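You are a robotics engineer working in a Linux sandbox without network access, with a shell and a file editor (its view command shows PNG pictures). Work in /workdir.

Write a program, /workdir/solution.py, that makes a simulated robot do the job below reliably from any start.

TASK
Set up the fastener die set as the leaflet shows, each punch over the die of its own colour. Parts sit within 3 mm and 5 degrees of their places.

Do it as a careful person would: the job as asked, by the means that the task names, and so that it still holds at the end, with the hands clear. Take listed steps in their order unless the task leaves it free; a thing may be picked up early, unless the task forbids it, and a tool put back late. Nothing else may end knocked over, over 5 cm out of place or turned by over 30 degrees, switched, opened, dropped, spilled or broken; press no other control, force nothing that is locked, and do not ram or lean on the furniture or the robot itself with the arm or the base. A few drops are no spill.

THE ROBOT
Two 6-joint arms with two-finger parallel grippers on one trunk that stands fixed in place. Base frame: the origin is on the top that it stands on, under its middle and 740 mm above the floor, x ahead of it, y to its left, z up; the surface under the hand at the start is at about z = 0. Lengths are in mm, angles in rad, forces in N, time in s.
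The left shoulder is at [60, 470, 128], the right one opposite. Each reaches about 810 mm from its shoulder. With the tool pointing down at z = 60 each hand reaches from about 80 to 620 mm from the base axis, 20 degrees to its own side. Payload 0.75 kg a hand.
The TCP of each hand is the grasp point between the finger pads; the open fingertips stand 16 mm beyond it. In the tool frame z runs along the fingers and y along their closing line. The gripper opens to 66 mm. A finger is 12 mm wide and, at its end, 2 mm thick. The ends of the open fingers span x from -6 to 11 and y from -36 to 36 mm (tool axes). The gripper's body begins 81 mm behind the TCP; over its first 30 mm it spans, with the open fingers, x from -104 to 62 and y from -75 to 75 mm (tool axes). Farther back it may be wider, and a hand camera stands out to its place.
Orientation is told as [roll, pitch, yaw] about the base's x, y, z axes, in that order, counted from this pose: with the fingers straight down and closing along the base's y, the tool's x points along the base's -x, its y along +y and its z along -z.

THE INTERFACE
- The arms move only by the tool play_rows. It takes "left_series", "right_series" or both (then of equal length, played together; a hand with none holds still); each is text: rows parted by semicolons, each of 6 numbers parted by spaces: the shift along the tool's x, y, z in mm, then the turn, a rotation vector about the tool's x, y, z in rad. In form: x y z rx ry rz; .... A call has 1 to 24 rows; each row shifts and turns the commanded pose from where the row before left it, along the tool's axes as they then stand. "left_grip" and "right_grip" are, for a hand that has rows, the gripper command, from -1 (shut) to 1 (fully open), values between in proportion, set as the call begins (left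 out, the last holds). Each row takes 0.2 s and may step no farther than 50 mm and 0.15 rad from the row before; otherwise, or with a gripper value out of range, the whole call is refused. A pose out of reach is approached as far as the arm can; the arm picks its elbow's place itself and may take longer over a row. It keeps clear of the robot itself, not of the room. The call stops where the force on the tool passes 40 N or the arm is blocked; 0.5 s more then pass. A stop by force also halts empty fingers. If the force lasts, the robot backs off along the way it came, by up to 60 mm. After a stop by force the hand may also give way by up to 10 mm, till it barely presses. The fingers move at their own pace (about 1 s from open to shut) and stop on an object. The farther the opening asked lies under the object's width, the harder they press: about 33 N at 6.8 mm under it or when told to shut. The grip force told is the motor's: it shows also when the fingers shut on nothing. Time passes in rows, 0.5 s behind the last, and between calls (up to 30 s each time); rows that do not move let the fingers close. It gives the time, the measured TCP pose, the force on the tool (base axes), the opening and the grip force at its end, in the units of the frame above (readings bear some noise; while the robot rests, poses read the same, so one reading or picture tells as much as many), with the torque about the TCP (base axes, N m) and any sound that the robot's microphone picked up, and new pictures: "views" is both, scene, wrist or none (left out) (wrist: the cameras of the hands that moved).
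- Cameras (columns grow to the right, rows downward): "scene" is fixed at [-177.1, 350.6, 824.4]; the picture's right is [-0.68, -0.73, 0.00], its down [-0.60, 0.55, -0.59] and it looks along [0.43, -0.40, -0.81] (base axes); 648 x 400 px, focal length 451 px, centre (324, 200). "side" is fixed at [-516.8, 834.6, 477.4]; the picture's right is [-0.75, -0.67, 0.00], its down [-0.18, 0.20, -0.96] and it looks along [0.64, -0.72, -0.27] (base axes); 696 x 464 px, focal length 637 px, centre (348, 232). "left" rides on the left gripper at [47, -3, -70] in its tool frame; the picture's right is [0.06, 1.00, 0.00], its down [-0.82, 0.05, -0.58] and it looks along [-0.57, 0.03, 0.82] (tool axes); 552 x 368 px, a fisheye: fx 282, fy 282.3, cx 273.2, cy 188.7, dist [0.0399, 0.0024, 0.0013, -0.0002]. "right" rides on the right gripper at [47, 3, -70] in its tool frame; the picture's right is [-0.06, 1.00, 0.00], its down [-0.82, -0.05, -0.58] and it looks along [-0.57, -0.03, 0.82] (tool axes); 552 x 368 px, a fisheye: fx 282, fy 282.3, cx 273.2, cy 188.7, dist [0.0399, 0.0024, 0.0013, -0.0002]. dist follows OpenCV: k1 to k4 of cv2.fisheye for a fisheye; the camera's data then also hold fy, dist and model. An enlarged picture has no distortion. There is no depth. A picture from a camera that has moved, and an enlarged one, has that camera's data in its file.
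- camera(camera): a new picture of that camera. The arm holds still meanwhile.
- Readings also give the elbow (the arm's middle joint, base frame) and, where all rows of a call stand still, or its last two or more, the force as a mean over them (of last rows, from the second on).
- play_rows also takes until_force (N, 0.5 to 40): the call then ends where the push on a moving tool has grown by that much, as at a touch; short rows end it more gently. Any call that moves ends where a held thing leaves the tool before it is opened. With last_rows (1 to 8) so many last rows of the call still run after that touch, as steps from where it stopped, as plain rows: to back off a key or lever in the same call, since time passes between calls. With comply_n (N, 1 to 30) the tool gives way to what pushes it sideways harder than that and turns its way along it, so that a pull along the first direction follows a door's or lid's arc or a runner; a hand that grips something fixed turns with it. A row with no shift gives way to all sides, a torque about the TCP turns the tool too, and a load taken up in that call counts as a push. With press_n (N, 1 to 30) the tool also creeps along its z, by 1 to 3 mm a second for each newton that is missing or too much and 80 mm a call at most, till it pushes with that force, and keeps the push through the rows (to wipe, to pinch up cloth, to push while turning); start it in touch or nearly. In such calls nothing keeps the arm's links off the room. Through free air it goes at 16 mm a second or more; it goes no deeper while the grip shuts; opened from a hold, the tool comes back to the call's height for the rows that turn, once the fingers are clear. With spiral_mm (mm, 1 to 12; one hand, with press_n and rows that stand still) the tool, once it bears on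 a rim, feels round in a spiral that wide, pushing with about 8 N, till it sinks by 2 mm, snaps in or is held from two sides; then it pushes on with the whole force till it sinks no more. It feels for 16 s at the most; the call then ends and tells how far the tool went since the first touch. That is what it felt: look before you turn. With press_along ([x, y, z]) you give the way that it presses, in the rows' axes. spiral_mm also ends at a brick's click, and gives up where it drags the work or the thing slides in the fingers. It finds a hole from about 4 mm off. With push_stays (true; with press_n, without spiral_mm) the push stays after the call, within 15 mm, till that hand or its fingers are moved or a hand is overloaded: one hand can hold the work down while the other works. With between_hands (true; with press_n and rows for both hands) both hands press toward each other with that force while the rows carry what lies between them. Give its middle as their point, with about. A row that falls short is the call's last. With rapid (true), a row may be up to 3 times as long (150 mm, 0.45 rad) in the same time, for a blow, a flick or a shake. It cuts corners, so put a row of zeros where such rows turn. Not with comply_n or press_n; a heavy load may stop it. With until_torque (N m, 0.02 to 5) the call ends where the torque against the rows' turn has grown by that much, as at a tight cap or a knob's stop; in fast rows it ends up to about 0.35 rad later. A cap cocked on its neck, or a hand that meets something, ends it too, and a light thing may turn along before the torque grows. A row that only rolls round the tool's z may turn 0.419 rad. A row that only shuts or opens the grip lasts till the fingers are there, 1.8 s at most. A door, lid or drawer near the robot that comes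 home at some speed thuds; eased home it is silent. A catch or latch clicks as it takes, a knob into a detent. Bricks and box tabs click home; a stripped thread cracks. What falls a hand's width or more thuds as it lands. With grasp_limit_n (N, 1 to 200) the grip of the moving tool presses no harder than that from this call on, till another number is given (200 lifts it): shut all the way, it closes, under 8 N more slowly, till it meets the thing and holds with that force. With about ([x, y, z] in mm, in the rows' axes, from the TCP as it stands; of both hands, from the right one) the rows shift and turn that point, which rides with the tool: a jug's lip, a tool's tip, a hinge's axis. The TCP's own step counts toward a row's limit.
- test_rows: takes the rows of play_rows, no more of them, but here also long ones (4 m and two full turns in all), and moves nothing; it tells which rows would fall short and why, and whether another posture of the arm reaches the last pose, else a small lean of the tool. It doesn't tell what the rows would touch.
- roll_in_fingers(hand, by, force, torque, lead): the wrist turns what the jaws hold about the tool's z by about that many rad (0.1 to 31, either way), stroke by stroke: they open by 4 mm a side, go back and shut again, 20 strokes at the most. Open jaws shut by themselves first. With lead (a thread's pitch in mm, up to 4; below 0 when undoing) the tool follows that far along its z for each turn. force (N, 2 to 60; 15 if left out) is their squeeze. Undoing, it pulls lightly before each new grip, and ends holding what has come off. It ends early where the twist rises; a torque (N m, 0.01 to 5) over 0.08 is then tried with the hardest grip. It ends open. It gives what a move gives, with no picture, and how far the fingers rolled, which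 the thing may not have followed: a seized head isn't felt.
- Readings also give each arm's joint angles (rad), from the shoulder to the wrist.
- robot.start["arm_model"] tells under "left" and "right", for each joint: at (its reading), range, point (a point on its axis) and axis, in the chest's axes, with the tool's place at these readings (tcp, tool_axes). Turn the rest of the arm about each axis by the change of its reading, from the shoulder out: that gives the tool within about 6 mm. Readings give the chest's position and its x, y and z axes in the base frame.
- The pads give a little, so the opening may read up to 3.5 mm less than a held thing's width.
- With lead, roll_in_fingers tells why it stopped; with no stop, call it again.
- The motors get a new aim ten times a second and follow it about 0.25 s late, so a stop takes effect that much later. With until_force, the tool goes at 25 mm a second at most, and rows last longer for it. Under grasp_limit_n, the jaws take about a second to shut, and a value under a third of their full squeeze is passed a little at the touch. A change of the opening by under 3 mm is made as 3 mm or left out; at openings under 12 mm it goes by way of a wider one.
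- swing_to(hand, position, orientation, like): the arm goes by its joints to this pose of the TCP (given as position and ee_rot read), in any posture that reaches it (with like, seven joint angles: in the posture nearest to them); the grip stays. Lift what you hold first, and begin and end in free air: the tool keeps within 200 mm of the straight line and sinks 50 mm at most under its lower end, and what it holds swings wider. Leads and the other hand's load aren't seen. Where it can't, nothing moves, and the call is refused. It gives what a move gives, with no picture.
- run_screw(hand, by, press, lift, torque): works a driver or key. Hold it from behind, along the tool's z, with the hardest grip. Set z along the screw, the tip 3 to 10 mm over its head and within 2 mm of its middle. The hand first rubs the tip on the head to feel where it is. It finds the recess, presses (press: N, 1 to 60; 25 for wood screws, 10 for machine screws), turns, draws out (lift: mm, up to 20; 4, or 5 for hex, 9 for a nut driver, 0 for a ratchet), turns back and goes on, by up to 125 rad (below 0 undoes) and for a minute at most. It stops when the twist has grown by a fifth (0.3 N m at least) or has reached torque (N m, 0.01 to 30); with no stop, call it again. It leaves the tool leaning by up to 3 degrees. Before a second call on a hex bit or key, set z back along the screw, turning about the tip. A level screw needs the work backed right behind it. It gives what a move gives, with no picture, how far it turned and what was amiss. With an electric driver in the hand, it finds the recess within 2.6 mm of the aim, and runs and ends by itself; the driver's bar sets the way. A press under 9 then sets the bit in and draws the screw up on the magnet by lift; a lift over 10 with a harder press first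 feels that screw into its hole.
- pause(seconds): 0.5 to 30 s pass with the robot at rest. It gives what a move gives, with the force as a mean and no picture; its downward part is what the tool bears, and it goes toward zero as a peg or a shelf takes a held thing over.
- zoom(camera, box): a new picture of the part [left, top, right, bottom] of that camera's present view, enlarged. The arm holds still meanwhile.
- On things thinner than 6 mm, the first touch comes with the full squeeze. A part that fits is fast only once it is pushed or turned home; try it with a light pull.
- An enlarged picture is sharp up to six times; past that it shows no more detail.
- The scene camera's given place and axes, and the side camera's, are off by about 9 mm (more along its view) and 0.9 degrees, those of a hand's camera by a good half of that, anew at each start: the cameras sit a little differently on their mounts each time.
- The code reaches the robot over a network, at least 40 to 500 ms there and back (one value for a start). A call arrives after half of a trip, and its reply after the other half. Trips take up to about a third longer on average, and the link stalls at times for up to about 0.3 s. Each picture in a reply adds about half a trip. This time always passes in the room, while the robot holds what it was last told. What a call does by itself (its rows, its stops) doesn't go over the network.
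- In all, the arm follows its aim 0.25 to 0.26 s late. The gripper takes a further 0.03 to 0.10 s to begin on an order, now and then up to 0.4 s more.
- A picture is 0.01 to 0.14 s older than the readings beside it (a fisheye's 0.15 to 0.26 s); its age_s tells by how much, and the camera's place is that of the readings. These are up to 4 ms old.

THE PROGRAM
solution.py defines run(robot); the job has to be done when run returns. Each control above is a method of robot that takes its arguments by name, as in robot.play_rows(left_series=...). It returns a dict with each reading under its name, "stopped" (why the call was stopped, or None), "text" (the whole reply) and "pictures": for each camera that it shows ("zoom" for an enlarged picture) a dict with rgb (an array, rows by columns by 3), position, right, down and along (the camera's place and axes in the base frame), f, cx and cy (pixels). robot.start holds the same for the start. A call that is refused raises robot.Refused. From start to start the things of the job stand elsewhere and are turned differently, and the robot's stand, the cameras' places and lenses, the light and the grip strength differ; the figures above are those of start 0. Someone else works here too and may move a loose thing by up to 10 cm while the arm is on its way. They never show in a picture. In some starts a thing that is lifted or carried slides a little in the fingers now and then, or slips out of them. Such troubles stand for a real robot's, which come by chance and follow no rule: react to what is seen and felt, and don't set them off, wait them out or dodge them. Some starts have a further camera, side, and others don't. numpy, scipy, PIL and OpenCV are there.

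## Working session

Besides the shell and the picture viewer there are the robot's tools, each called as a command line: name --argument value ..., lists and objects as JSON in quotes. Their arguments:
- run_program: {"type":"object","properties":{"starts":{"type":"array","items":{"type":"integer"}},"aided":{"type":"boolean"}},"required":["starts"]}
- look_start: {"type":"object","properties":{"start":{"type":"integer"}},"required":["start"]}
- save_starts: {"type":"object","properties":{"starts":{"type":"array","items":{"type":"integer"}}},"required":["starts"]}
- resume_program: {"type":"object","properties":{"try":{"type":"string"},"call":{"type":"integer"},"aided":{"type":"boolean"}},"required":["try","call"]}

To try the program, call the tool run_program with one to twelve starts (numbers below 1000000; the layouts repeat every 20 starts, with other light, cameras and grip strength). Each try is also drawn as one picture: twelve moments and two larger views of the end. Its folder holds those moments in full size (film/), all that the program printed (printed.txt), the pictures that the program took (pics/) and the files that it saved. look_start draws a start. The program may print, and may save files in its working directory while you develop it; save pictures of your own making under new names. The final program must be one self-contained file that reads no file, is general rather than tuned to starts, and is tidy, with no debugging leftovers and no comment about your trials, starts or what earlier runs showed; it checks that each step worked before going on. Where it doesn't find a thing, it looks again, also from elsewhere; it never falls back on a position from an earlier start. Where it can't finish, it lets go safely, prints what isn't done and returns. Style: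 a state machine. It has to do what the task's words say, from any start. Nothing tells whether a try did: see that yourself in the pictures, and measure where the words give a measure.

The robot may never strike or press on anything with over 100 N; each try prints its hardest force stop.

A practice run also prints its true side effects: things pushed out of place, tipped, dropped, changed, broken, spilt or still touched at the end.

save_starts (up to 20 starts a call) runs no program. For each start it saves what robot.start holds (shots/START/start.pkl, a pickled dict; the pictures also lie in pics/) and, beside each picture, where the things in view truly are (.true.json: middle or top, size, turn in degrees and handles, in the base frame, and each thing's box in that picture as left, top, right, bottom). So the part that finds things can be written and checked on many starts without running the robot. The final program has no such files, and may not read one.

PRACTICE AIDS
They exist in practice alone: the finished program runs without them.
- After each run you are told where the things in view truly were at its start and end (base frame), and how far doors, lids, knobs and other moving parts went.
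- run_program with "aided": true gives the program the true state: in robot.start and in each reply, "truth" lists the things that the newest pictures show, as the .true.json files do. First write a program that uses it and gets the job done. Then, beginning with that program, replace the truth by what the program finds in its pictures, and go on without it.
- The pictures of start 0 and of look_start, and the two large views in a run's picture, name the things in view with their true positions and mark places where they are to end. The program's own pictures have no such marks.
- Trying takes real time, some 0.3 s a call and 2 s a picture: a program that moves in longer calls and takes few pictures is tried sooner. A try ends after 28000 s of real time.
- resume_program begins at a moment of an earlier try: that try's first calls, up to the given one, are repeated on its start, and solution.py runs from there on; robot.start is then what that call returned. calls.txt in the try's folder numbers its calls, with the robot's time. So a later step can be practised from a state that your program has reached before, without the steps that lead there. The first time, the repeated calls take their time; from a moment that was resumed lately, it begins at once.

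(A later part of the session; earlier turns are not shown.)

```bash
cd /workdir && cat src/50_motion.py src/60_find.py
```

```text
# ---------------------------------------------------------------- moving and looking

JOINT_WEIGHTS = np.array([1.5, 1.5, 1.0, 0.5, 0.5, 0.25])
LEAST_TURN = np.array([0.4, 1.0, 1.0, 0.8, 0.8, 1.5]) / 1000


class Trouble(Exception):
    """A step did not work."""


def joint_line(arm, a, b, step):
    """Postures from a (left out) to b, so close that the tool moves at most step between them and turns in proportion."""
    T = arm.links(np.linspace(a, b, 17))[0]
    moves = np.linalg.inv(T[:-1]) @ T[1:]
    rows = 16 * max(norm(moves[:, :3, 3]).max(), 335 * norm(rotvec(moves[:, :3, :3])).max()) / step
    return np.linspace(a, b, int(rows) + 2)[1:]


def apart(q, other):
    return norm((q - other) * JOINT_WEIGHTS)


def free_route(arm, goal, solids, opening, patience=1500):
    """Postures to pass on a clear way to the posture goal, or None: straight, lifted, or else found by search."""
    ends = np.array([arm.q, goal])
    needed = arm.room(ends, solids, opening) - 1

    def clear(*route):
        way = np.vstack([joint_line(arm, a, b, 15) for a, b in zip(route, route[1:])])
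        enough = np.minimum((needed + 40 * apart(way[:, None], ends)[..., None]).min(1), 15)
        return (arm.room(way, solids, opening) >= enough).all()

    def shortened(route):
        if len(route) == 1:
            return []
        reach = next(k for k in range(len(route) - 1, 0, -1) if k == 1 or clear(route[0], route[k]))
        return [route[reach]] + shortened(route[reach:])

    if clear(*ends):
        return [goal]
    for rise in (40, 90, 160, 250):
        tools = arm.tool_at(ends)
        tools[:, 2, 3] = np.maximum(tools[:, 2, 3], tools[:, 2, 3].min() + rise)
        route = [arm.q, *np.clip(arm.joints_for(tools), *arm.limits), goal]
        if clear(*route):
            return shortened(route)
    trees, chance = ([[arm.q]], [[goal]]), np.random.default_rng(0)
    for attempt in range(patience):
        own, other = trees[attempt % 2], trees[1 - attempt % 2]
        aim = chance.uniform(*arm.limits)
        branch = own[np.argmin(apart(np.array([path[-1] for path in own]), aim))]
        q = branch[-1] + (aim - branch[-1]) * min(1, chance.uniform(0.1, 0.7) / apart(aim, branch[-1]))
        if clear(branch[-1], q):
            own.append(branch + [q])
            facing = other[np.argmin(apart(np.array([path[-1] for path in other]), q))]
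            if clear(q, facing[-1]):
                route = (own[-1] + facing[::-1])[::-1 if attempt % 2 else 1]
                for _ in range(2):
                    route = [arm.q] + shortened([q for a, b in zip(route, route[1:]) for q in np.linspace(a, b, 3, False)] + [goal])
                return route[1:]
    return None


class Driver:
    """Moves the arms along joint paths, leading each joint's command by its friction, and takes pictures."""

    def __init__(self, robot):
        self.robot = robot
        self.arms = [Arm(name, robot.start) for name in ("left", "right")]
        self.table_tones = {arm: View(robot.start["pictures"][arm.name]).table_tones for arm in self.arms}
        self.resting = False

    def call(self, control, **arguments):
        try:
            reply = getattr(self.robot, control)(**arguments)
        except self.robot.Refused as refusal:
            raise Trouble(f"{control} was refused: {refusal}") from None
        if control != "zoom":
            self.resting = control == "pause"
            for arm in self.arms:
                arm.update(reply)
        return reply

    def rest(self):
        if not self.resting:
            self.call("pause", seconds=0.5)

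    def anchor(self, arm):
        """Command the arm to where it is. Rows only add to the robot's command, which drifts from the aim kept here."""
        arm.aim, arm.sense = arm.easy_aim(), np.zeros(6)
        T = arm.links(arm.aim)[0]
        with contextlib.suppress(Trouble):
            self.call("swing_to", hand=arm.name, position=T[:3, 3].tolist(), like=np.insert(arm.aim, 2, 0).tolist(),
                      orientation=Rotation.from_matrix(T[:3, :3] @ TOOL_DOWN).as_euler("xyz").tolist())

    def play(self, arm, aims, opening=None):
        options = {} if opening is None else {arm.name + "_grip": float(np.clip(2 * opening / FULL_OPENING - 1, -1, 1))}
        aims = np.vstack([joint_line(arm, a, b, 48) for a, b in zip([arm.aim, *aims], aims)])
        for first in range(0, len(aims), 24):
            batch = aims[first:first + 24]
            T = arm.links(np.vstack([arm.aim, batch]))[0]
            moves = np.linalg.inv(T[:-1]) @ T[1:]
            rows = np.hstack([moves[:, :3, 3], rotvec(moves[:, :3, :3])])
            options[arm.name + "_series"] = "; ".join(" ".join(f"{v:.6f}" for v in row) for row in rows)
            reply = self.call("play_rows", **options)
            arm.aim = batch[-1]
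            if reply["stopped"]:
                arm.aim = arm.q
                raise Trouble(f"the {arm.name} arm was stopped: {reply['stopped']}")
            if "out of reach" in reply["text"]:
                self.anchor(arm)
                if differs(T[-1], arm.links(arm.q)[0], 15):
                    arm.barred.append(arm.q)
                    raise Trouble(f"the {arm.name} arm was sent out of its reach")

    def follow(self, arm, way, opening=None, free=True):
        """Pass through the postures of way. Only a move through free air tells about the friction."""
        moves = np.diff(np.vstack([arm.q, way]), axis=0)
        moving = np.abs(moves).sum(0) > LEAST_TURN
        aims = [np.where(moving, q + arm.friction.lead(q, np.sign(move)), arm.aim) for q, move in zip(way, moves)]
        arm.friction.unsettle(apart(way[-1], arm.q))
        arm.sense = np.where(moving, np.sign(moves[-1]), arm.sense)
        taken_up = joint_line(arm, arm.aim, aims[0] - moves[0], 5)
        self.play(arm, np.vstack([taken_up, aims, aims[-1]]), opening)
        if norm(arm.tool_at(way[-1])[:3, 3] - arm.tool[:3, 3]) > 25:
            raise Trouble(f"the {arm.name} arm did not get where it was sent")
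        if free:
            arm.friction.observe(arm.q, arm.sense * moving, arm.aim - arm.q)

    def travel(self, arm, goal, solids, opening=None):
        route = free_route(arm, goal, solids, max(arm.opening, opening or 0))
        if route is None:
            raise Trouble(f"the {arm.name} arm has no clear way")
        self.anchor(arm)
        way = []
        for a, b in zip([arm.q] + route, route):
            line = joint_line(arm, a, b, 35 if arm.load else 45)
            last = np.vstack([a, line])[-2]
            way += [*line[:-1], last + 0.6 * (b - last), last + 0.9 * (b - last), b]
        self.follow(arm, np.array(way), opening)

    def straight(self, arm, T, step=10.0, opening=None, free=True):
        """Take the tool to T on a straight line."""
        start = arm.tool
        change = change_to(start, T)
        count = int(max(norm(change[:3]) / step, norm(change[3:]) / 0.06)) + 1
        way = arm.joints_for(np.array([nudged(start, change * (k + 1) / count) for k in range(count)]))
        if np.abs(np.diff(np.vstack([arm.q, way]), axis=0)).max() > 0.5:
            raise Trouble(f"the {arm.name} arm cannot go straight there")
        self.follow(arm, way, opening, free)

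    def nudge(self, arm, T):
        """A small correction toward T, by as few joints as will do: each that turns brings its own scatter."""
        weights = np.array([1, 1, 0.3, 35, 35, 45])
        J, miss = arm.jacobian(arm.q) * weights[:, None], change_to(arm.tool, T) * weights
        options = []
        for used in itertools.product((0, 1), repeat=6):
            turn = used * np.linalg.solve((J * used).T @ (J * used) + 100 * np.eye(6), (J * used).T @ miss)
            scatter = norm(J.T) * Friction.scatter * np.where(turn * arm.sense < 0, 0.6, 0.3) * used
            options.append((norm(J @ turn - miss) ** 2 + norm(scatter) ** 2, turn))
        self.follow(arm, arm.q[None] + min(options[1:], key=lambda option: option[0])[1])

    def settle(self, arm, T, across=0.6, upward=1.2):
        wide_misses = 0
        for _ in range(8):
            miss = change_to(arm.tool, T)
            if norm(miss[:2]) < across and abs(miss[2]) < upward and norm(miss[3:]) < across / 55:
                return
            if norm(miss[:3]) < 4:
                self.nudge(arm, T)
            elif wide_misses < 3:
                wide_misses += 1
                self.straight(arm, T, 4.0)
            else:
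                raise Trouble(f"something holds the {arm.name} hand back")

    def sink(self, arm, T):
        """Go down to T in touch with something, leaning against what keeps the tool off to the side.
        Tell how far above T it has stopped."""
        lean = np.zeros(3)
        for _ in range(4):
            self.straight(arm, shifted(T, lean), 2, free=False)
            miss = change_to(T, arm.tool)[:3]
            if miss[2] < 2.5:
                break
            lean = np.clip(lean - 0.8 * miss, -2, 2) * [1, 1, 0]
        return miss[2]

    def grip(self, arm, opening):
        """Open or shut the fingers, with the arm eased so that it neither sinks nor springs aside."""
        self.play(arm, arm.easy_aim()[None], opening)
        before = np.inf
        while abs(arm.opening - before) > 0.4:
            before = arm.opening
            self.call("pause", seconds=0.5)

    def feel_for_hole(self, arm):
        """Let the robot press the held part down and feel round in a spiral."""
        self.call("play_rows", press_n=6, spiral_mm=6, press_along=(-arm.tool[2, :3]).tolist(),
                  **{arm.name + "_series": "0 0 0 0 0 0"})
        self.anchor(arm)

    def touch_down(self, arm):
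        """Lower the hand until it or its load rests on something."""
        row = " ".join(f"{v:.3f}" for v in np.r_[-arm.tool[2, :3] * (arm.tool[2, 3] - 17) / 24, 0, 0, 0])
        self.call("play_rows", until_force=15, **{arm.name + "_series": "; ".join([row] * 24)})
        arm.aim = arm.q

    def look(self, arm, points):
        """An enlarged picture of these points from the hand's camera, with the fingers marked as hiding."""
        self.rest()
        lens = self.robot.start["pictures"][arm.name]
        size = np.array(lens["rgb"].shape[1::-1])
        rays = unit(apply(inv(arm.tool @ arm.mount), points))
        off_axis = np.arccos(rays[:, 2:])
        bent = off_axis * np.polyval([*lens["dist"][::-1], 1], off_axis ** 2)
        uv = unit(rays[:, :2]) * bent * [lens["f"], lens["fy"]] + [lens["cx"], lens["cy"]]
        low = np.clip(np.floor(uv.min(0)), 0, size - 20)
        high = np.clip(np.ceil(uv.max(0)), low + 20, size)
        picture = self.call("zoom", camera=arm.name, box=[int(v) for v in (*low, *high)])["pictures"]["zoom"]
        q = arm.read_joints(camera_pose(picture) @ inv(arm.read_mount))
        view = View(picture, arm.tool_at(q) @ arm.mount, self.table_tones[arm])
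        view.arm, view.q = arm, q
        for finger in finger_hulls(arm.opening):
            view.hide(apply(arm.tool_at(q), finger), 0.008 * view.f)
        return view


# ---------------------------------------------------------------- finding things in pictures

WORK_AREA = box((-320, -585, -1), (680, 585, 1))
PLAN_CELL = 2.5
PLAN = np.dstack(np.meshgrid(np.arange(-500, 900, PLAN_CELL), np.arange(-650, 650, PLAN_CELL), 0)).astype(np.float32)


def plan_of(views, colours, z):
    """A map of the table at height z: the share of the views that show one of the colours there, nan if unseen."""
    sums = np.zeros(PLAN.shape[:2] + (2,), np.float32)
    cell_to_point = np.array([[PLAN_CELL, 0, 0, 0], [0, PLAN_CELL, 0, 0], [*PLAN[0, 0, :2], z, 1]]).T
    for view in views:
        lens = np.array([[view.f, 0, view.centre[0], 0], [0, view.f, view.centre[1], 0], [0, 0, 1, 0]])
        layers = np.dstack([view.coloured(*colours) & (view.hidden == 0), view.hidden == 0]).astype(np.float32)
        sums += cv2.warpPerspective(layers, lens @ inv(view.T) @ cell_to_point, PLAN.shape[1::-1],
                                    flags=cv2.INTER_LINEAR | cv2.WARP_INVERSE_MAP)
    return np.where(sums[..., 1] > 0.5, sums[..., 0] / np.maximum(sums[..., 1], 0.5), np.nan)


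def match_outline(inside, around, solids, count):
    """The poses on the table where the solids' outline has most of one map within it and of another around it."""
    inside, around = np.nan_to_num(inside, nan=0.55), np.nan_to_num(around, nan=0.3)
    n = int(max(norm(solid.hull()[:, :2]).max() for solid in solids) / PLAN_CELL) + 8
    grid = np.dstack(np.meshgrid(np.arange(-n, n + 1), np.arange(-n, n + 1), 1)) * PLAN_CELL
    best, best_yaw = np.zeros((2,) + inside.shape, np.float32)
    for yaw in np.arange(0, 180, 5) * DEG:
        away = distance_to(solids, grid @ rot(yaw * EZ))
        score = sum(cv2.filter2D(layer, -1, np.float32(zone / zone.sum()), borderType=cv2.BORDER_CONSTANT)
                    for layer, zone in ((inside, away < 0), (around, (away > 2) & (away < 16))))
        best_yaw[score > best] = yaw
        best = np.maximum(best, score)
    return [(best[i, j], pose(PLAN[i, j], rot(best_yaw[i, j] * EZ))) for i, j in peaks(best, count, 13)]


def sight_base(view, T):
    """Fit the base in a view whose camera may be some degrees off, so that it only seems to be near T."""
    eye, guesses = view.T[:3, 3], []
    ray, n = T[:3, 3] - eye, int(0.04 * view.f)
    for spin, stretch in itertools.product(np.arange(-7.5, 8, 2.5), (-0.07, -0.035, 0, 0.035, 0.07)):
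        guess = nudged(T, np.r_[stretch * ray, spin * DEG * unit(ray)])
        scores = slide(view, base_edges, guess, n, 4)
        for i, j in peaks(scores, 3, 5):
            swing = turn_onto(ray, view.rays(view.project(T[:3, 3]) + 4 * np.array([j - n, i - n])))
            guesses.append((scores[i, j], pose(eye, swing) @ shifted(guess, -eye)))
    guesses.sort(key=lambda guess: -guess[0])
    spread = [15] * 3 + [0.07] * 3
    fit = max((refine([view], base_edges, guess, spread, blur) for _, guess in guesses[:4] for blur in (2, 4)),
              key=lambda fit: fit.score)
    return polish([view], base_edges, fit, spread)


ON_TABLE = np.diag([8, 8, 1, 0.005, 0.005, 0.08])       # how a thing that stands flat may differ from its outline's match


def showing(views, model, T):
    """The views that show a good share of a model."""
    return [view for view in views if view.shows(project_edges(view, model, T)[1]).mean() > 0.15]


def best_fit(views, model, guesses, spread, blur):
    views = showing(views, model, guesses[0])
    fits = [refine(views, model, guess, spread, blur) for guess in guesses if views]
    return max(fits, key=lambda fit: fit.support, default=Fit(guesses[0]))


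def find_leaflet(views, base):
    """The leaflet covers a patch where no view shows the table, and it faces the base."""
    green = np.clip(5 * plan_of(views, ["green"], 0), 0, 1)
    fits = [(score, best_fit(views, LEAFLET.edges, [T if (inv(T) @ base)[1, 3] < 0 else half_turned(T)], ON_TABLE, 8))
            for score, T in match_outline(1 - green, green, LEAFLET.boxes[:1], 3)]
    return max(fits, key=lambda item: item[0] + item[1].score)[1]


def cover_red(views, T, reach):
    """The pose within reach of T, leaning any way, in which the plate's outline best covers what the views show
    as red; and the share of the outline that is red."""
    corners = box_corners(-PLATE.solids[0].half, PLATE.solids[0].half)
    layers = [np.uint8(np.dstack([view.coloured("red"), ~view.coloured("red")]) & (view.hidden == 0)[..., None])[::4, ::4].copy()
              for view in views]

    def posed(x):
        return shifted(T @ pose(rotation=Rotation.from_euler("xyz", x[3:]).as_matrix()), x[:3])

    def covered(x):
        points, sums = apply(posed(x), corners), np.zeros(2)
        for view, layer in zip(views, layers):
            mask = np.zeros(layer.shape[:2], np.uint8)
            cv2.fillConvexPoly(mask, cv2.convexHull(np.int32(view.project(points))), 1, shift=2)
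            sums += np.multiply(cv2.mean(layer, mask)[:2], cv2.countNonZero(mask))
        return sums

    bounds = [(-limit, limit) for limit in (reach, reach, reach, 1.6, 0.7, 0.4)]
    x = differential_evolution(lambda x: covered(x) @ [-1, 0.6], bounds, maxiter=40, popsize=12, seed=0, polish=False).x
    return posed(x), covered(x)[0] / max(covered(x).sum(), 1)


def find_plate(views):
    """The plate's rough pose, or None."""
    reds = {z: plan_of(views, ["red"], z) for z in (14, 45, 76, 107)}
    _, T = max(((score, shifted(T, z * EZ)) for z, red in reds.items()
                for score, T in match_outline(np.nan_to_num(red), 1 - red, PLATE.solids, 1)), key=lambda match: match[0])
    T, share = cover_red(showing(views, PLATE.edges, T), T, 45)
    return T if share > 0.6 else None


def find_wood(views, prop):
    wood = plan_of(views, ["wood"], 1.6 * prop.boxes[0].half[2])
    around = np.clip(2 * plan_of(views, ["green"], 0), 0, 1)
    return max((best_fit(views, prop.edges, [T], ON_TABLE, 4) for _, T in match_outline(wood, around, prop.boxes, 3)),
               key=lambda fit: fit.support)


def odd_spots(views):
    """The places where something small stands out from the table, the plainest first."""
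    score = 0
    for z in (8, 22, 37):
        odd = 1 - plan_of(views, ["green"], z)
        seen, odd = np.float32(np.isfinite(odd)), np.nan_to_num(odd)
        around = (cv2.blur(odd, (37, 37)) + 0.03) / (cv2.blur(seen, (37, 37)) + 0.03)
        score = np.maximum(score, cv2.GaussianBlur(odd, (0, 0), 1.8) - 2 * np.maximum(around - 0.12, 0))
    score[WORK_AREA.distance(PLAN) > 0] = 0
    spots = []
    for i, j in peaks(score, 30, 5):
        if score[i, j] > 0.35 and all(norm(PLAN[i, j, :2] - spot[:2]) > 17 for spot in spots):
            spots.append(PLAN[i, j] + 20 * EZ)
    return spots


UPRIGHT = np.array([EZ, -EZ])
ANY_WAY = np.array([rot(lean * DEG * heading(yaw)) @ EZ for lean in (0, 15, 30, 45, 60, 76, 90, 110, 135, 180)
                    for yaw in np.linspace(0, 2 * np.pi, 1 + int(31 * np.sin(lean * DEG)), False)])
NEARBY = np.mgrid[-15:16, -15:16, -3:38].reshape(3, -1).T
AIM_DOUBT = np.diag([1.2] * 3 + [0.01] * 3) ** 2      # how far two calibrated views may disagree


def fit_each(views, model, T, spread, blur):
    """Fit a model in each view by itself, and take the pose on which they agree best."""
    fits = [refine([view], model, T, spread, blur) for view in views]
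    weights = [np.linalg.inv(4 * np.linalg.inv(fit.weight + 1e-3 * np.eye(6)) + AIM_DOUBT) for fit in fits]
    change = np.linalg.solve(sum(weights), sum(w @ change_to(T, fit.T) for w, fit in zip(weights, fits)))
    seen = np.array([fit.seen for fit in fits]) + 1e-6
    return Fit(nudged(T, change), np.average([fit.support for fit in fits], weights=seen), seen.mean(), sum(weights))


def search_part(views, shape, spot, axes):
    """The best fit of a round part near spot, with its axis near one of axes."""
    guesses = []
    for axis in axes:
        T = shifted(resting(shape, pose(spot, turn_onto(EZ, axis))), max(spot[2] - 30, 0) * EZ)
        scores = 0
        for view in views:
            cell = max(2, round(view.pixels_per_mm(spot)))
            match = cv2.dilate(slide(view, shape.edges, T, 36, cell), np.ones((2, 2), np.uint8))
            scores += sample(match, (view.project(T[:3, 3] + NEARBY) - view.project(T[:3, 3])) / cell + 36.5)
        for k in {scores.argmax(), np.argmax(scores * (NEARBY[:, 2] ** 2 < 2))}:
            guesses.append((scores[k], shifted(T, NEARBY[k])))
    guesses.sort(key=lambda guess: -guess[0])
    turn = 0.02 if axes is UPRIGHT else 0.15
    fits = [fit_each(views, shape.edges, T, shape.spread(T, 1.5, turn), 1.5) for _, T in guesses[:8]]
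    T = max(fits, key=lambda fit: fit.support).T
    for blur in (1.2, 0.8):
        fit = fit_each(views, shape.edges, T, shape.spread(T, 0.7, turn / 3), blur)
        T = fit.T
    return fit


def search_near(view, shape, T, spread, covers):
    """The best fit of a part in one view, from guesses strewn about T and slid to where they match best."""
    scale, reach = view.pixels_per_mm(T[:3, 3]), int(norm(spread.T).max())
    cell = max(2, round(0.35 * scale))
    n, guesses = int(1.5 * reach * scale / cell) + 1, []
    for noise in np.random.default_rng(0).normal(size=(50 * reach, spread.shape[1])):
        guess = nudged(T, spread @ noise)
        scores = slide(view, shape.edges, guess, n, cell)
        i, j = peaks(scores, 1, 3)[0]
        guesses.append((scores[i, j], shifted(guess, view.T[:3, :2] @ [j - n, i - n] * cell / scale)))
    guesses.sort(key=lambda guess: -guess[0])
    model = unhidden(shape.edges, T, covers)
    fits = [refine([view], model, guess, spread, blur, T) for _, guess in [(1, T)] + guesses[:6 + 2 * reach] for blur in (0.7, 1.4)]
    return polish([view], model, max(fits, key=lambda fit: fit.score), spread, T)


def search_plate(views, T):
    """The best fit of the plate near T, however it leans."""
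    guesses = [T @ pose(rotation=rot(np.array([roll, pitch, 0]) * DEG)) for roll in range(-90, 90, 9) for pitch in (-3, 3)]
    fit = max((fit_each(views, PLATE.edges, guess if guess[2, 2] > 0 else upended(guess), PLATE.spread(T, 4, 0.1), 3)
               for guess in guesses), key=lambda fit: fit.support)
    for blur in (1.5, 1):
        fit = fit_each(views, PLATE.edges, fit.T, PLATE.spread(T, 1, 0.02), blur)
    return fit


def finish_of(views, solids):
    """The finish that a part shows within its outline."""
    tones = []
    for view in views:
        inside = np.any([view.hull_mask(solid.hull()) for solid in solids], axis=0) & (view.hidden == 0)
        tones.append(view.tones[inside] - view.table_tones)
    light, _, warm = np.vstack(tones).mean(0)
    return min(FINISHES, key=lambda name: np.hypot(0.4 * (light - FINISHES[name][0]), warm - FINISHES[name][1]))


def recognise(views, spot, parts, axes):
    """Which of the small parts, if any, the views show near spot: (support, part, pose)."""
    found = [(0.0, None, None)]
    for shape, kinds in ((PLAIN_DIE, DIES.values()), (PUNCH, [PUNCH]), (SPRING, [SPRING])):
        fit = search_part(views, shape, spot, axes)
        if fit.support > 0.4 and fit.seen > 0.3:
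            finish = finish_of(views, placed(shape.solids, fit.T))
            part = next((part for part in parts if part.finish == finish and part.shape in kinds), None)
            if (finish == "blue") == (shape is SPRING):
                found.append((fit.support, part, part and right_way_round(views, part.shape, fit.T)))
    return max(found, key=lambda item: item[0] + 0.08 * (item[1] is not None))


def right_way_round(views, shape, T):
    """A die's outline is the same end for end; its working end tells which way it stands."""
    return max((T, upended(T)), key=lambda T: dish_evidence(views, shape, T)) if shape in DIES.values() else T


def dish_evidence(views, shape, T):
    """How plainly the views show a die's working end at the +z end of T; below zero if that end is bare."""
    evidence = 0.0
    for view in views:
        fit = refine([view], PLAIN_DIE.edges, T, shape.spread(T, 1, 0.01), 1.2)
        if unit(view.T[:3, 3] - T[:3, 3]) @ T[:3, 2] > 0.25 and fit.seen > 0.8:
            dish = refine([view], lambda eye: shape.rims[norm(shape.rims[:, :2]) < 8], fit.T, shape.spread(T, 0.1, 0.001), 0.3)
            evidence += dish.support - 0.25
    return evidence
```

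```bash
cd /workdir && cat src/80_bench.py
```

```text
# ---------------------------------------------------------------- the bench: what is where

PARKED = np.array([0.0, -0.5, 1.75, 0.0, 1.6, 0.0])
# Until the table is mapped, the leaflet may stand anywhere but at the arms' feet, and walls may begin beside those.
UNEXPLORED = [box((-900, -300, 0), (900, 300, 272), False), box((250, -900, 0), (900, 900, 272), False),
              box((-900, -900, 0), (-150, 900, 272), False),
              box((-900, -905, 0), (900, -605, 900), False), box((-900, 605, 0), (900, 905, 900), False)]
LOW_AIR = box((-900, -900, 0), (900, 900, 100), False)      # where things may stand that have not been seen yet
LOWEST_AIR = box((-900, -900, 0), (900, 900, 36), False)    # where a part may stand that has been moved since
TABLE_CELLS = np.array(list(itertools.product(range(-270, 631, 60), range(-540, 541, 60), [10])), float)
EYES = np.array(list(itertools.product(range(-200, 601, 100), range(-500, 501, 100), (260, 340, 420, 500))), float)
GAZES = np.array([rot(lean * DEG * heading(yaw * DEG)) @ TOOL_DOWN @ rot(roll * DEG * EZ)
                  for lean in (0, 25, 45) for yaw in range(0, 360 if lean else 1, 60) for roll in range(0, 360, 30)])
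STAR = np.vstack([np.eye(3), -np.eye(3)])
# Three pictures take in what a hand's camera sees past the open fingers; these are their corners.
WIDE_PICTURES = np.array([[[-0.85, -0.72, 1], [0.05, -0.1, 1]], [[-0.05, -0.72, 1], [0.85, -0.1, 1]],
                          [[-0.45, -0.4, 1], [0.45, 0.6, 1]]])


def in_sight(eyes, points, solids):
    """Which of the points each eye sees from above, past the solids."""
    toward = unit(eyes[:, None] - points)
    clear = toward[..., 2] > 0.5
    for solid in solids:
        eye, point = np.nonzero(clear & (norm(np.cross(toward, solid.T[:3, 3] - points)) < norm(solid.half)))
        if solid.opaque and len(eye):
            rays = np.linspace(points[point] + 30 * toward[eye, point], eyes[eye], 25)
            clear[eye, point] = solid.distance(rays).min(0) > 3
    return clear


def lookouts(arm, eyes, points, solids):
    """The postures that put the hand's camera at one of the eyes: each with that eye and the points in sight."""
    cameras = np.tile(np.eye(4), (len(eyes), len(GAZES), 1, 1))
    cameras[..., :3, :3], cameras[..., :3, 3] = GAZES, eyes[:, None]
    q = arm.joints_for(cameras @ inv(arm.mount))
    eye, gaze = np.nonzero(arm.slack(q) > 0.2)
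    clear, rays = in_sight(eyes, points, solids)[eye], np.float32(points - eyes[:, None])
    for k, axes in enumerate(np.float32(GAZES)):
        x, y, z = np.moveaxis(rays[eye[gaze == k]] @ axes, -1, 0)
        clear[gaze == k] &= (np.abs(x) < np.where(y < -0.27 * z, 0.8, 0.27) * z) & (y > -0.7 * z) & (y < 0.55 * z)
    return q[eye, gaze], eye, clear


def best_free(arm, q, gains, solids):
    """The index of the most gainful posture that is well clear of everything and can be got to, or None."""
    order = np.argsort(-gains)[:min((gains > 0).sum(), 4000)]
    for first in range(0, len(order), 200):
        batch = order[first:first + 200]
        for i in batch[arm.room(q[batch], solids, FULL_OPENING).min(1) >= 22][:3]:
            if free_route(arm, q[i], solids, FULL_OPENING, 150):
                return i
    return None


def hide(views, solids):
    for view, solid in itertools.product(views, solids):
        view.hide(solid.hull(), 2)


def perches(T, half_length, rows, height):
    """Spots in rows along the top of a thing at T, where a small part is hard to make out from afar."""
    places = itertools.product(np.linspace(-half_length, half_length, 1 + round(half_length / 17)), rows, [height])
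    return [] if T is None else list(apply(T, list(places)))


class Bench:
    """Keeps track of the things on the table, and sends the hand cameras to look for them."""

    def __init__(self, driver):
        self.driver, self.arms = driver, driver.arms
        self.parts = parts_in_order()
        self.plate = next(part for part in self.parts if part.shape is PLATE)
        self.base = self.leaflet = self.calibration = None
        self.wood = {}
        self.beyond = []        # the room past the table's edges, with walls at its ends
        self.bare = np.zeros((0, 3))        # places where the table was seen to be free
        self.leeway = 0.0       # by how much the generous model of the hand may overlap things at a station
        self.working = self.arms[0]
        self.chance = np.random.default_rng(0)

    def robot_solids(self, arm):
        others = [solid for other in self.arms if other is not arm for solid in other.moving_solids(PARKED)]
        return TRUNK + others + [solid for each in self.arms for solid in each.stand_solids()]

    def things(self, without=None):
        """The solids of all that is known to be on the table."""
        known = [(BASE_SOLIDS, self.base), (LEAFLET.solids, self.leaflet)] + [(prop.solids, T) for prop, T in self.wood.items()]
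        known += [(part.shape.solids, part.T) for part in self.parts if part is not without]
        return [solid for solids, T in known if T is not None for solid in placed(solids, T)]

    def solids(self, arm, without=None):
        """All that an arm has to keep clear of while the other one is parked."""
        unknown = UNEXPLORED if self.leaflet is None else self.beyond
        return [TABLE] + unknown + self.robot_solids(arm) + self.things(without)

    def park(self, arm):
        if norm(arm.q - PARKED) > 0.1:
            others = [solid for other in self.arms if other is not arm for solid in other.moving_solids(other.q)]
            self.driver.travel(arm, PARKED, self.solids(arm) + others)

    def go(self, arm, q, opening=FULL_OPENING, air=LOW_AIR):
        for other in self.arms:
            if other is not arm:
                self.park(other)
        self.working = arm
        self.driver.travel(arm, q, self.solids(arm) + [air], opening)

    def look(self, points):
        arm = self.working
        view = self.driver.look(arm, points)
        eye = view.T[:3, 3]
        hide([view], [solid for solid in self.robot_solids(arm) + arm.moving_solids(arm.q)[:1]
                      if solid.distance(eye) < norm(points.mean(0) - eye)])
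        return view

    def look_wide(self):
        return [self.look(apply(self.working.tool @ self.working.mount, 2000 * corners)) for corners in WIDE_PICTURES]

    def tour(self, points, wants, least):
        """Take the cameras from one lookout to the next while that shows enough of the points from a new side.
        At each, yield the indices of those points."""
        eyes = EYES + self.chance.uniform(-40, 40, 3) * [1, 1, 0.2]
        solids = {arm: self.solids(arm) + [LOW_AIR] for arm in self.arms}
        options = {arm: lookouts(arm, eyes, points, solids[arm]) for arm in self.arms}
        toward = unit(eyes[:, None] - points)
        quality = np.clip(450 / norm(eyes[:, None] - points), 0, 1.1) ** 2 * np.clip(5 * toward[..., 2] - 2.4, 0, 1)
        news = np.ones_like(quality)
        while True:
            choices = []
            for arm, (q, eye, sight) in options.items():
                effort = 1 + 0.1 * apart(q, arm.q) + 0.7 * (arm is not self.working)
                gains = (sight * (wants * quality * news)[eye]).sum(1)
                i = best_free(arm, q, (gains > least) * gains / effort, solids[arm])
                if i is not None:
                    choices.append((gains[i] / effort[i], arm, q[i], eye[i], sight[i]))
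            if not choices:
                return
            _, arm, q, eye, sight = max(choices, key=lambda choice: choice[0])
            self.go(arm, q)
            yield np.nonzero(sight & (quality[eye] * news[eye] > 0.06))[0]
            news *= np.where(sight, 0.5 * np.clip(norm(toward - toward[eye]) / 0.6, 0, 1) ** 2, 1)

    def look_at_base(self, T):
        return self.look(apply(T, box_corners((-125, -45, 0), (125, 45, 50))))

    def find_base(self):
        for _ in self.tour(TABLE_CELLS, np.exp(-(norm(TABLE_CELLS - 200 * EX) / 250) ** 2), 0.5):
            greys = [plan_of([view], ["grey"], 15) for view in self.look_wide()]
            grey = np.fmax.reduce(greys)
            for score, T in match_outline(grey, 1 - grey, BASE_SOLIDS[:1], 2):
                if score < 1.5:
                    break
                view = self.look_at_base(T)
                other, fit = sorted((sight_base(view, guess) for guess in (T, half_turned(T))), key=lambda fit: fit.score)
                if fit.support > max(0.62, other.support + 0.04) and fit.seen > 0.7:
                    self.base = levelled(fit.T)
                    self.calibration = Calibration(self.arms, self.base)
                    self.learn(view, fit)
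                    return

    def learn(self, view, fit):
        self.calibration.add(view.arm, view, fit)
        self.base = self.calibration.base

    def calibrate(self, arm, count):
        """Sight the base from postures that differ as much as may be, until the arm has count sightings."""
        sightings = self.calibration.sightings[arm]
        tried = [q for q, *_ in sightings]
        while len(sightings) < count and len(tried) < count + 3:
            solids = self.solids(arm) + [LOW_AIR]
            q, eye, sight = lookouts(arm, EYES, apply(self.base, box_corners((-95, -25, 30), (95, 25, 50))), solids)
            unlike = np.min([norm((q - other) * [1, 1, 1, 1, 1, 0.4]) for other in tried], axis=0, initial=2)
            i = best_free(arm, q, sight.all(1) * unlike / norm(EYES[eye] - self.base[:3, 3]), solids)
            if i is None:
                return
            tried.append(q[i])
            self.go(arm, q[i])
            view = self.look_at_base(self.base)
            fit = sight_base(view, self.base)
            if fit.support > 0.58 and fit.seen > 0.5:
                self.learn(view, fit)

    def survey(self, around=None):
        """Wide views of the whole table, or of the surroundings of a point."""
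        wants = np.ones(len(TABLE_CELLS)) if around is None else np.exp(-(norm((TABLE_CELLS - around)[:, :2]) / 150) ** 2)
        least = (0.035 if around is None else 0.12) * wants.sum()
        return [view for _ in self.tour(TABLE_CELLS, wants, least) for view in self.look_wide()]

    def map_table(self, views):
        """Find the leaflet, the table's edges and its free places."""
        fit = find_leaflet(views, self.base)
        if fit.support > 0.33:
            self.leaflet = fit.T
        if self.leaflet is None:
            raise Trouble("the leaflet was not found")
        hide(views, placed(LEAFLET.solids, self.leaflet))
        room = PLAN_CELL * cv2.distanceTransform(np.uint8(plan_of(views, ["green"], 0) > 0.5), cv2.DIST_L2, 5)
        self.bare = PLAN[::8, ::8][room[::8, ::8] > 50]
        _, patches, sizes, _ = cv2.connectedComponentsWithStats(np.uint8(room > 25))
        table = apply(inv(self.base), PLAN[(room > 25) & (sizes[patches, cv2.CC_STAT_AREA] > 2000)])
        arms = apply(inv(self.base), [point for arm in self.arms for point in (arm.shoulder, *arm.links(PARKED)[1:])])
        edges = [(side, (table @ side).max() + 70, 272) for side in (EY, -EY)]
        ends = [(side, max((table @ side).max(), (arms @ side).max() + 135), 900) for side in (EX, -EX)]
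        self.beyond = [Solid(self.base @ pose(side * (start + 1500)), (1500, 1500, height), opaque=False)
                       for side, start, height in edges + ends]

    def close_ups(self, points, outlines):
        """Enlarged views of each outline, from up to three sides."""
        views, wants = [[] for _ in points], np.ones(len(points))
        for shown in self.tour(np.array(points), wants, 0.1):
            for k in shown[wants[shown] > 0]:
                view = self.look(outlines[k])
                if view.shows(view.project(points[k])):
                    views[k].append(view)
                    wants[k] = len(views[k]) < 3
        return views

    def find_parts(self, views):
        """Look for the parts whose place is unknown: in the wide views first, then closely where those show something."""
        plate = self.plate
        hide(views, placed(LEAFLET.solids, self.leaflet))
        if plate.T is None and (T := find_plate(views)) is not None:
            close = self.close_ups([T[:3, 3]], [self.outline(plate, T, 15)])[0]
            if close and (fit := search_plate(close, T)).support > 0.55:
                self.note(plate, fit.T)
        hide(views, [] if plate.T is None else plate.solids())
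        for prop in (HOLDER, REST):
            if (fit := find_wood(views, prop)).support > 0.42:
                self.wood[prop] = levelled(fit.T)
                hide(views, placed(prop.solids, fit.T))
        hide(views, self.things())
        spots, plainest = odd_spots(views), len(self.missing()) + 1
        self.examine(spots[:plainest])
        self.examine(perches(self.base, 100, [0], 32) + perches(plate.T, 68, [0], 13) * plate.seated + spots[plainest:14])
        self.examine(perches(self.base, 100, [-27, 27], 32))
        self.examine(perches(plate.T, 68, [-10, 10], 13) + perches(self.wood.get(HOLDER), 50, [0], 40)
                     + perches(self.wood.get(REST), 50, [-16, 16], 20))

    def missing(self):
        return [part for part in self.parts if part.T is None and part is not self.plate]

    def examine(self, spots):
        """Look closely at the spots for the small parts that are missing: standing at first, then leaning or lying."""
        if not spots or not self.missing():
            return
        sights = list(zip(self.close_ups(spots, [spot + 32 * STAR for spot in spots]), spots))
        for axes, (close, spot) in itertools.product((UPRIGHT, ANY_WAY), sights):
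            if close and self.missing() and not self.taken(spot):
                nearest_first = sorted(self.missing(), key=lambda part: norm(self.seat_of(part)[:3, 3] - spot))
                support, part, T = recognise(close, spot, nearest_first, axes)
                least = 0.66 if axes is UPRIGHT else 0.54 if distance_to(self.things(), spot) < 25 else 0.44
                if part and support > least and not self.taken(T[:3, 3]):
                    self.note(part, T)

    def seat_of(self, part):
        return self.base @ part.seat

    def note(self, part, T):
        part.T, part.seated = T, bool(part.matches(T, self.seat_of(part)))

    def taken(self, point):
        """Whether a small part is known to be at a point."""
        return any(norm((part.T[:3, 3] - point)[:2]) < 13 and abs(part.T[2, 3] - point[2]) < 20
                   for part in self.parts if part.T is not None and part is not self.plate)

    def outline(self, part, T, margin):
        return np.vstack([solid.grown(margin).hull() for solid in part.solids(T)])

    def sight(self, part, T, spreads):
        """Fit a part that should be at T in new pictures from the working hand. The spreads about T are searched
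        in turn until a fit is borne out well."""
        best = Fit(T)
        for spread in spreads:
            if best.support < 0.78:
                view = self.look(self.outline(part, T, 5 + 1.5 * norm(spread.T).max()))
                fit = search_near(view, part.shape, T, spread, self.things(part))
                if fit.support > best.support + 0.08 and fit.seen > 0.25:
                    best = Fit(right_way_round([view], part.shape, fit.T), fit.support)
        return best

    def sight_resting(self, part, T):
        """The pose of a part that should rest at about T, or None if it is not there."""
        upright = abs(T[2, 2]) > 0.999
        fit = self.sight(part, T, [part.shape.spread(T, 2, 0.015 if upright else 0.06), part.shape.spread(T, 5, 0.15)])
        return fit.T if fit.support > (0.55 if upright else 0.47) else None

    def sight_seat(self, part):
        """The seat of the part in the hand, as that hand's camera sees it now."""
        arm, seat = self.working, self.seat_of(part)
        view = self.look(apply(self.base, box_corners((-100, -40, 22), (100, 40, 22))))
        hide([view], [solid.grown(1) for solid in placed(arm.load, arm.tool)])
        spread = [1.0] * 3 + [0.008] * 3
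        if part.shape is PUNCH:
            T, model, covers = self.seat_of(self.plate), PLATE.edges, self.things(self.plate)
        else:
            T, model, covers = self.base, base_edges, self.things(part)[len(BASE_SOLIDS):]
        model = unhidden(model, T, covers)
        fit = max((refine([view], model, T, spread, blur) for blur in (1, 2, 3.5)), key=lambda fit: fit.score)
        return fit.T @ inv(T) @ seat if fit.support > 0.45 else seat

    def astray(self):
        """The parts that count as seated, but that views from three sides do not show in their seats."""
        seated = [part for part in self.parts if part.seated]
        top = apply(self.base, [(0, 0, PLATE_TOP)])
        views = [self.look(apply(self.base, box_corners((-90, -25, 20), (90, 25, 95))))
                 for _ in itertools.islice(self.tour(top + 70 * np.outer([-1, 0, 1], self.base[:3, 0]), 1, 0.1), 3)]
        astray = []
        for part in seated:
            seat = self.seat_of(part)
            model = unhidden(part.shape.edges, seat, self.things(part))
            plain = [view for view in views if view.shows(project_edges(view, model, seat)[1]).sum() > 45]
            if plain:
                fit = fit_each(plain, model, seat, part.shape.spread(seat, 1.5, 0.03), 1.5)
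                if fit.support < 0.45 or not part.matches(fit.T, seat):
                    astray.append(part)
        return astray
```

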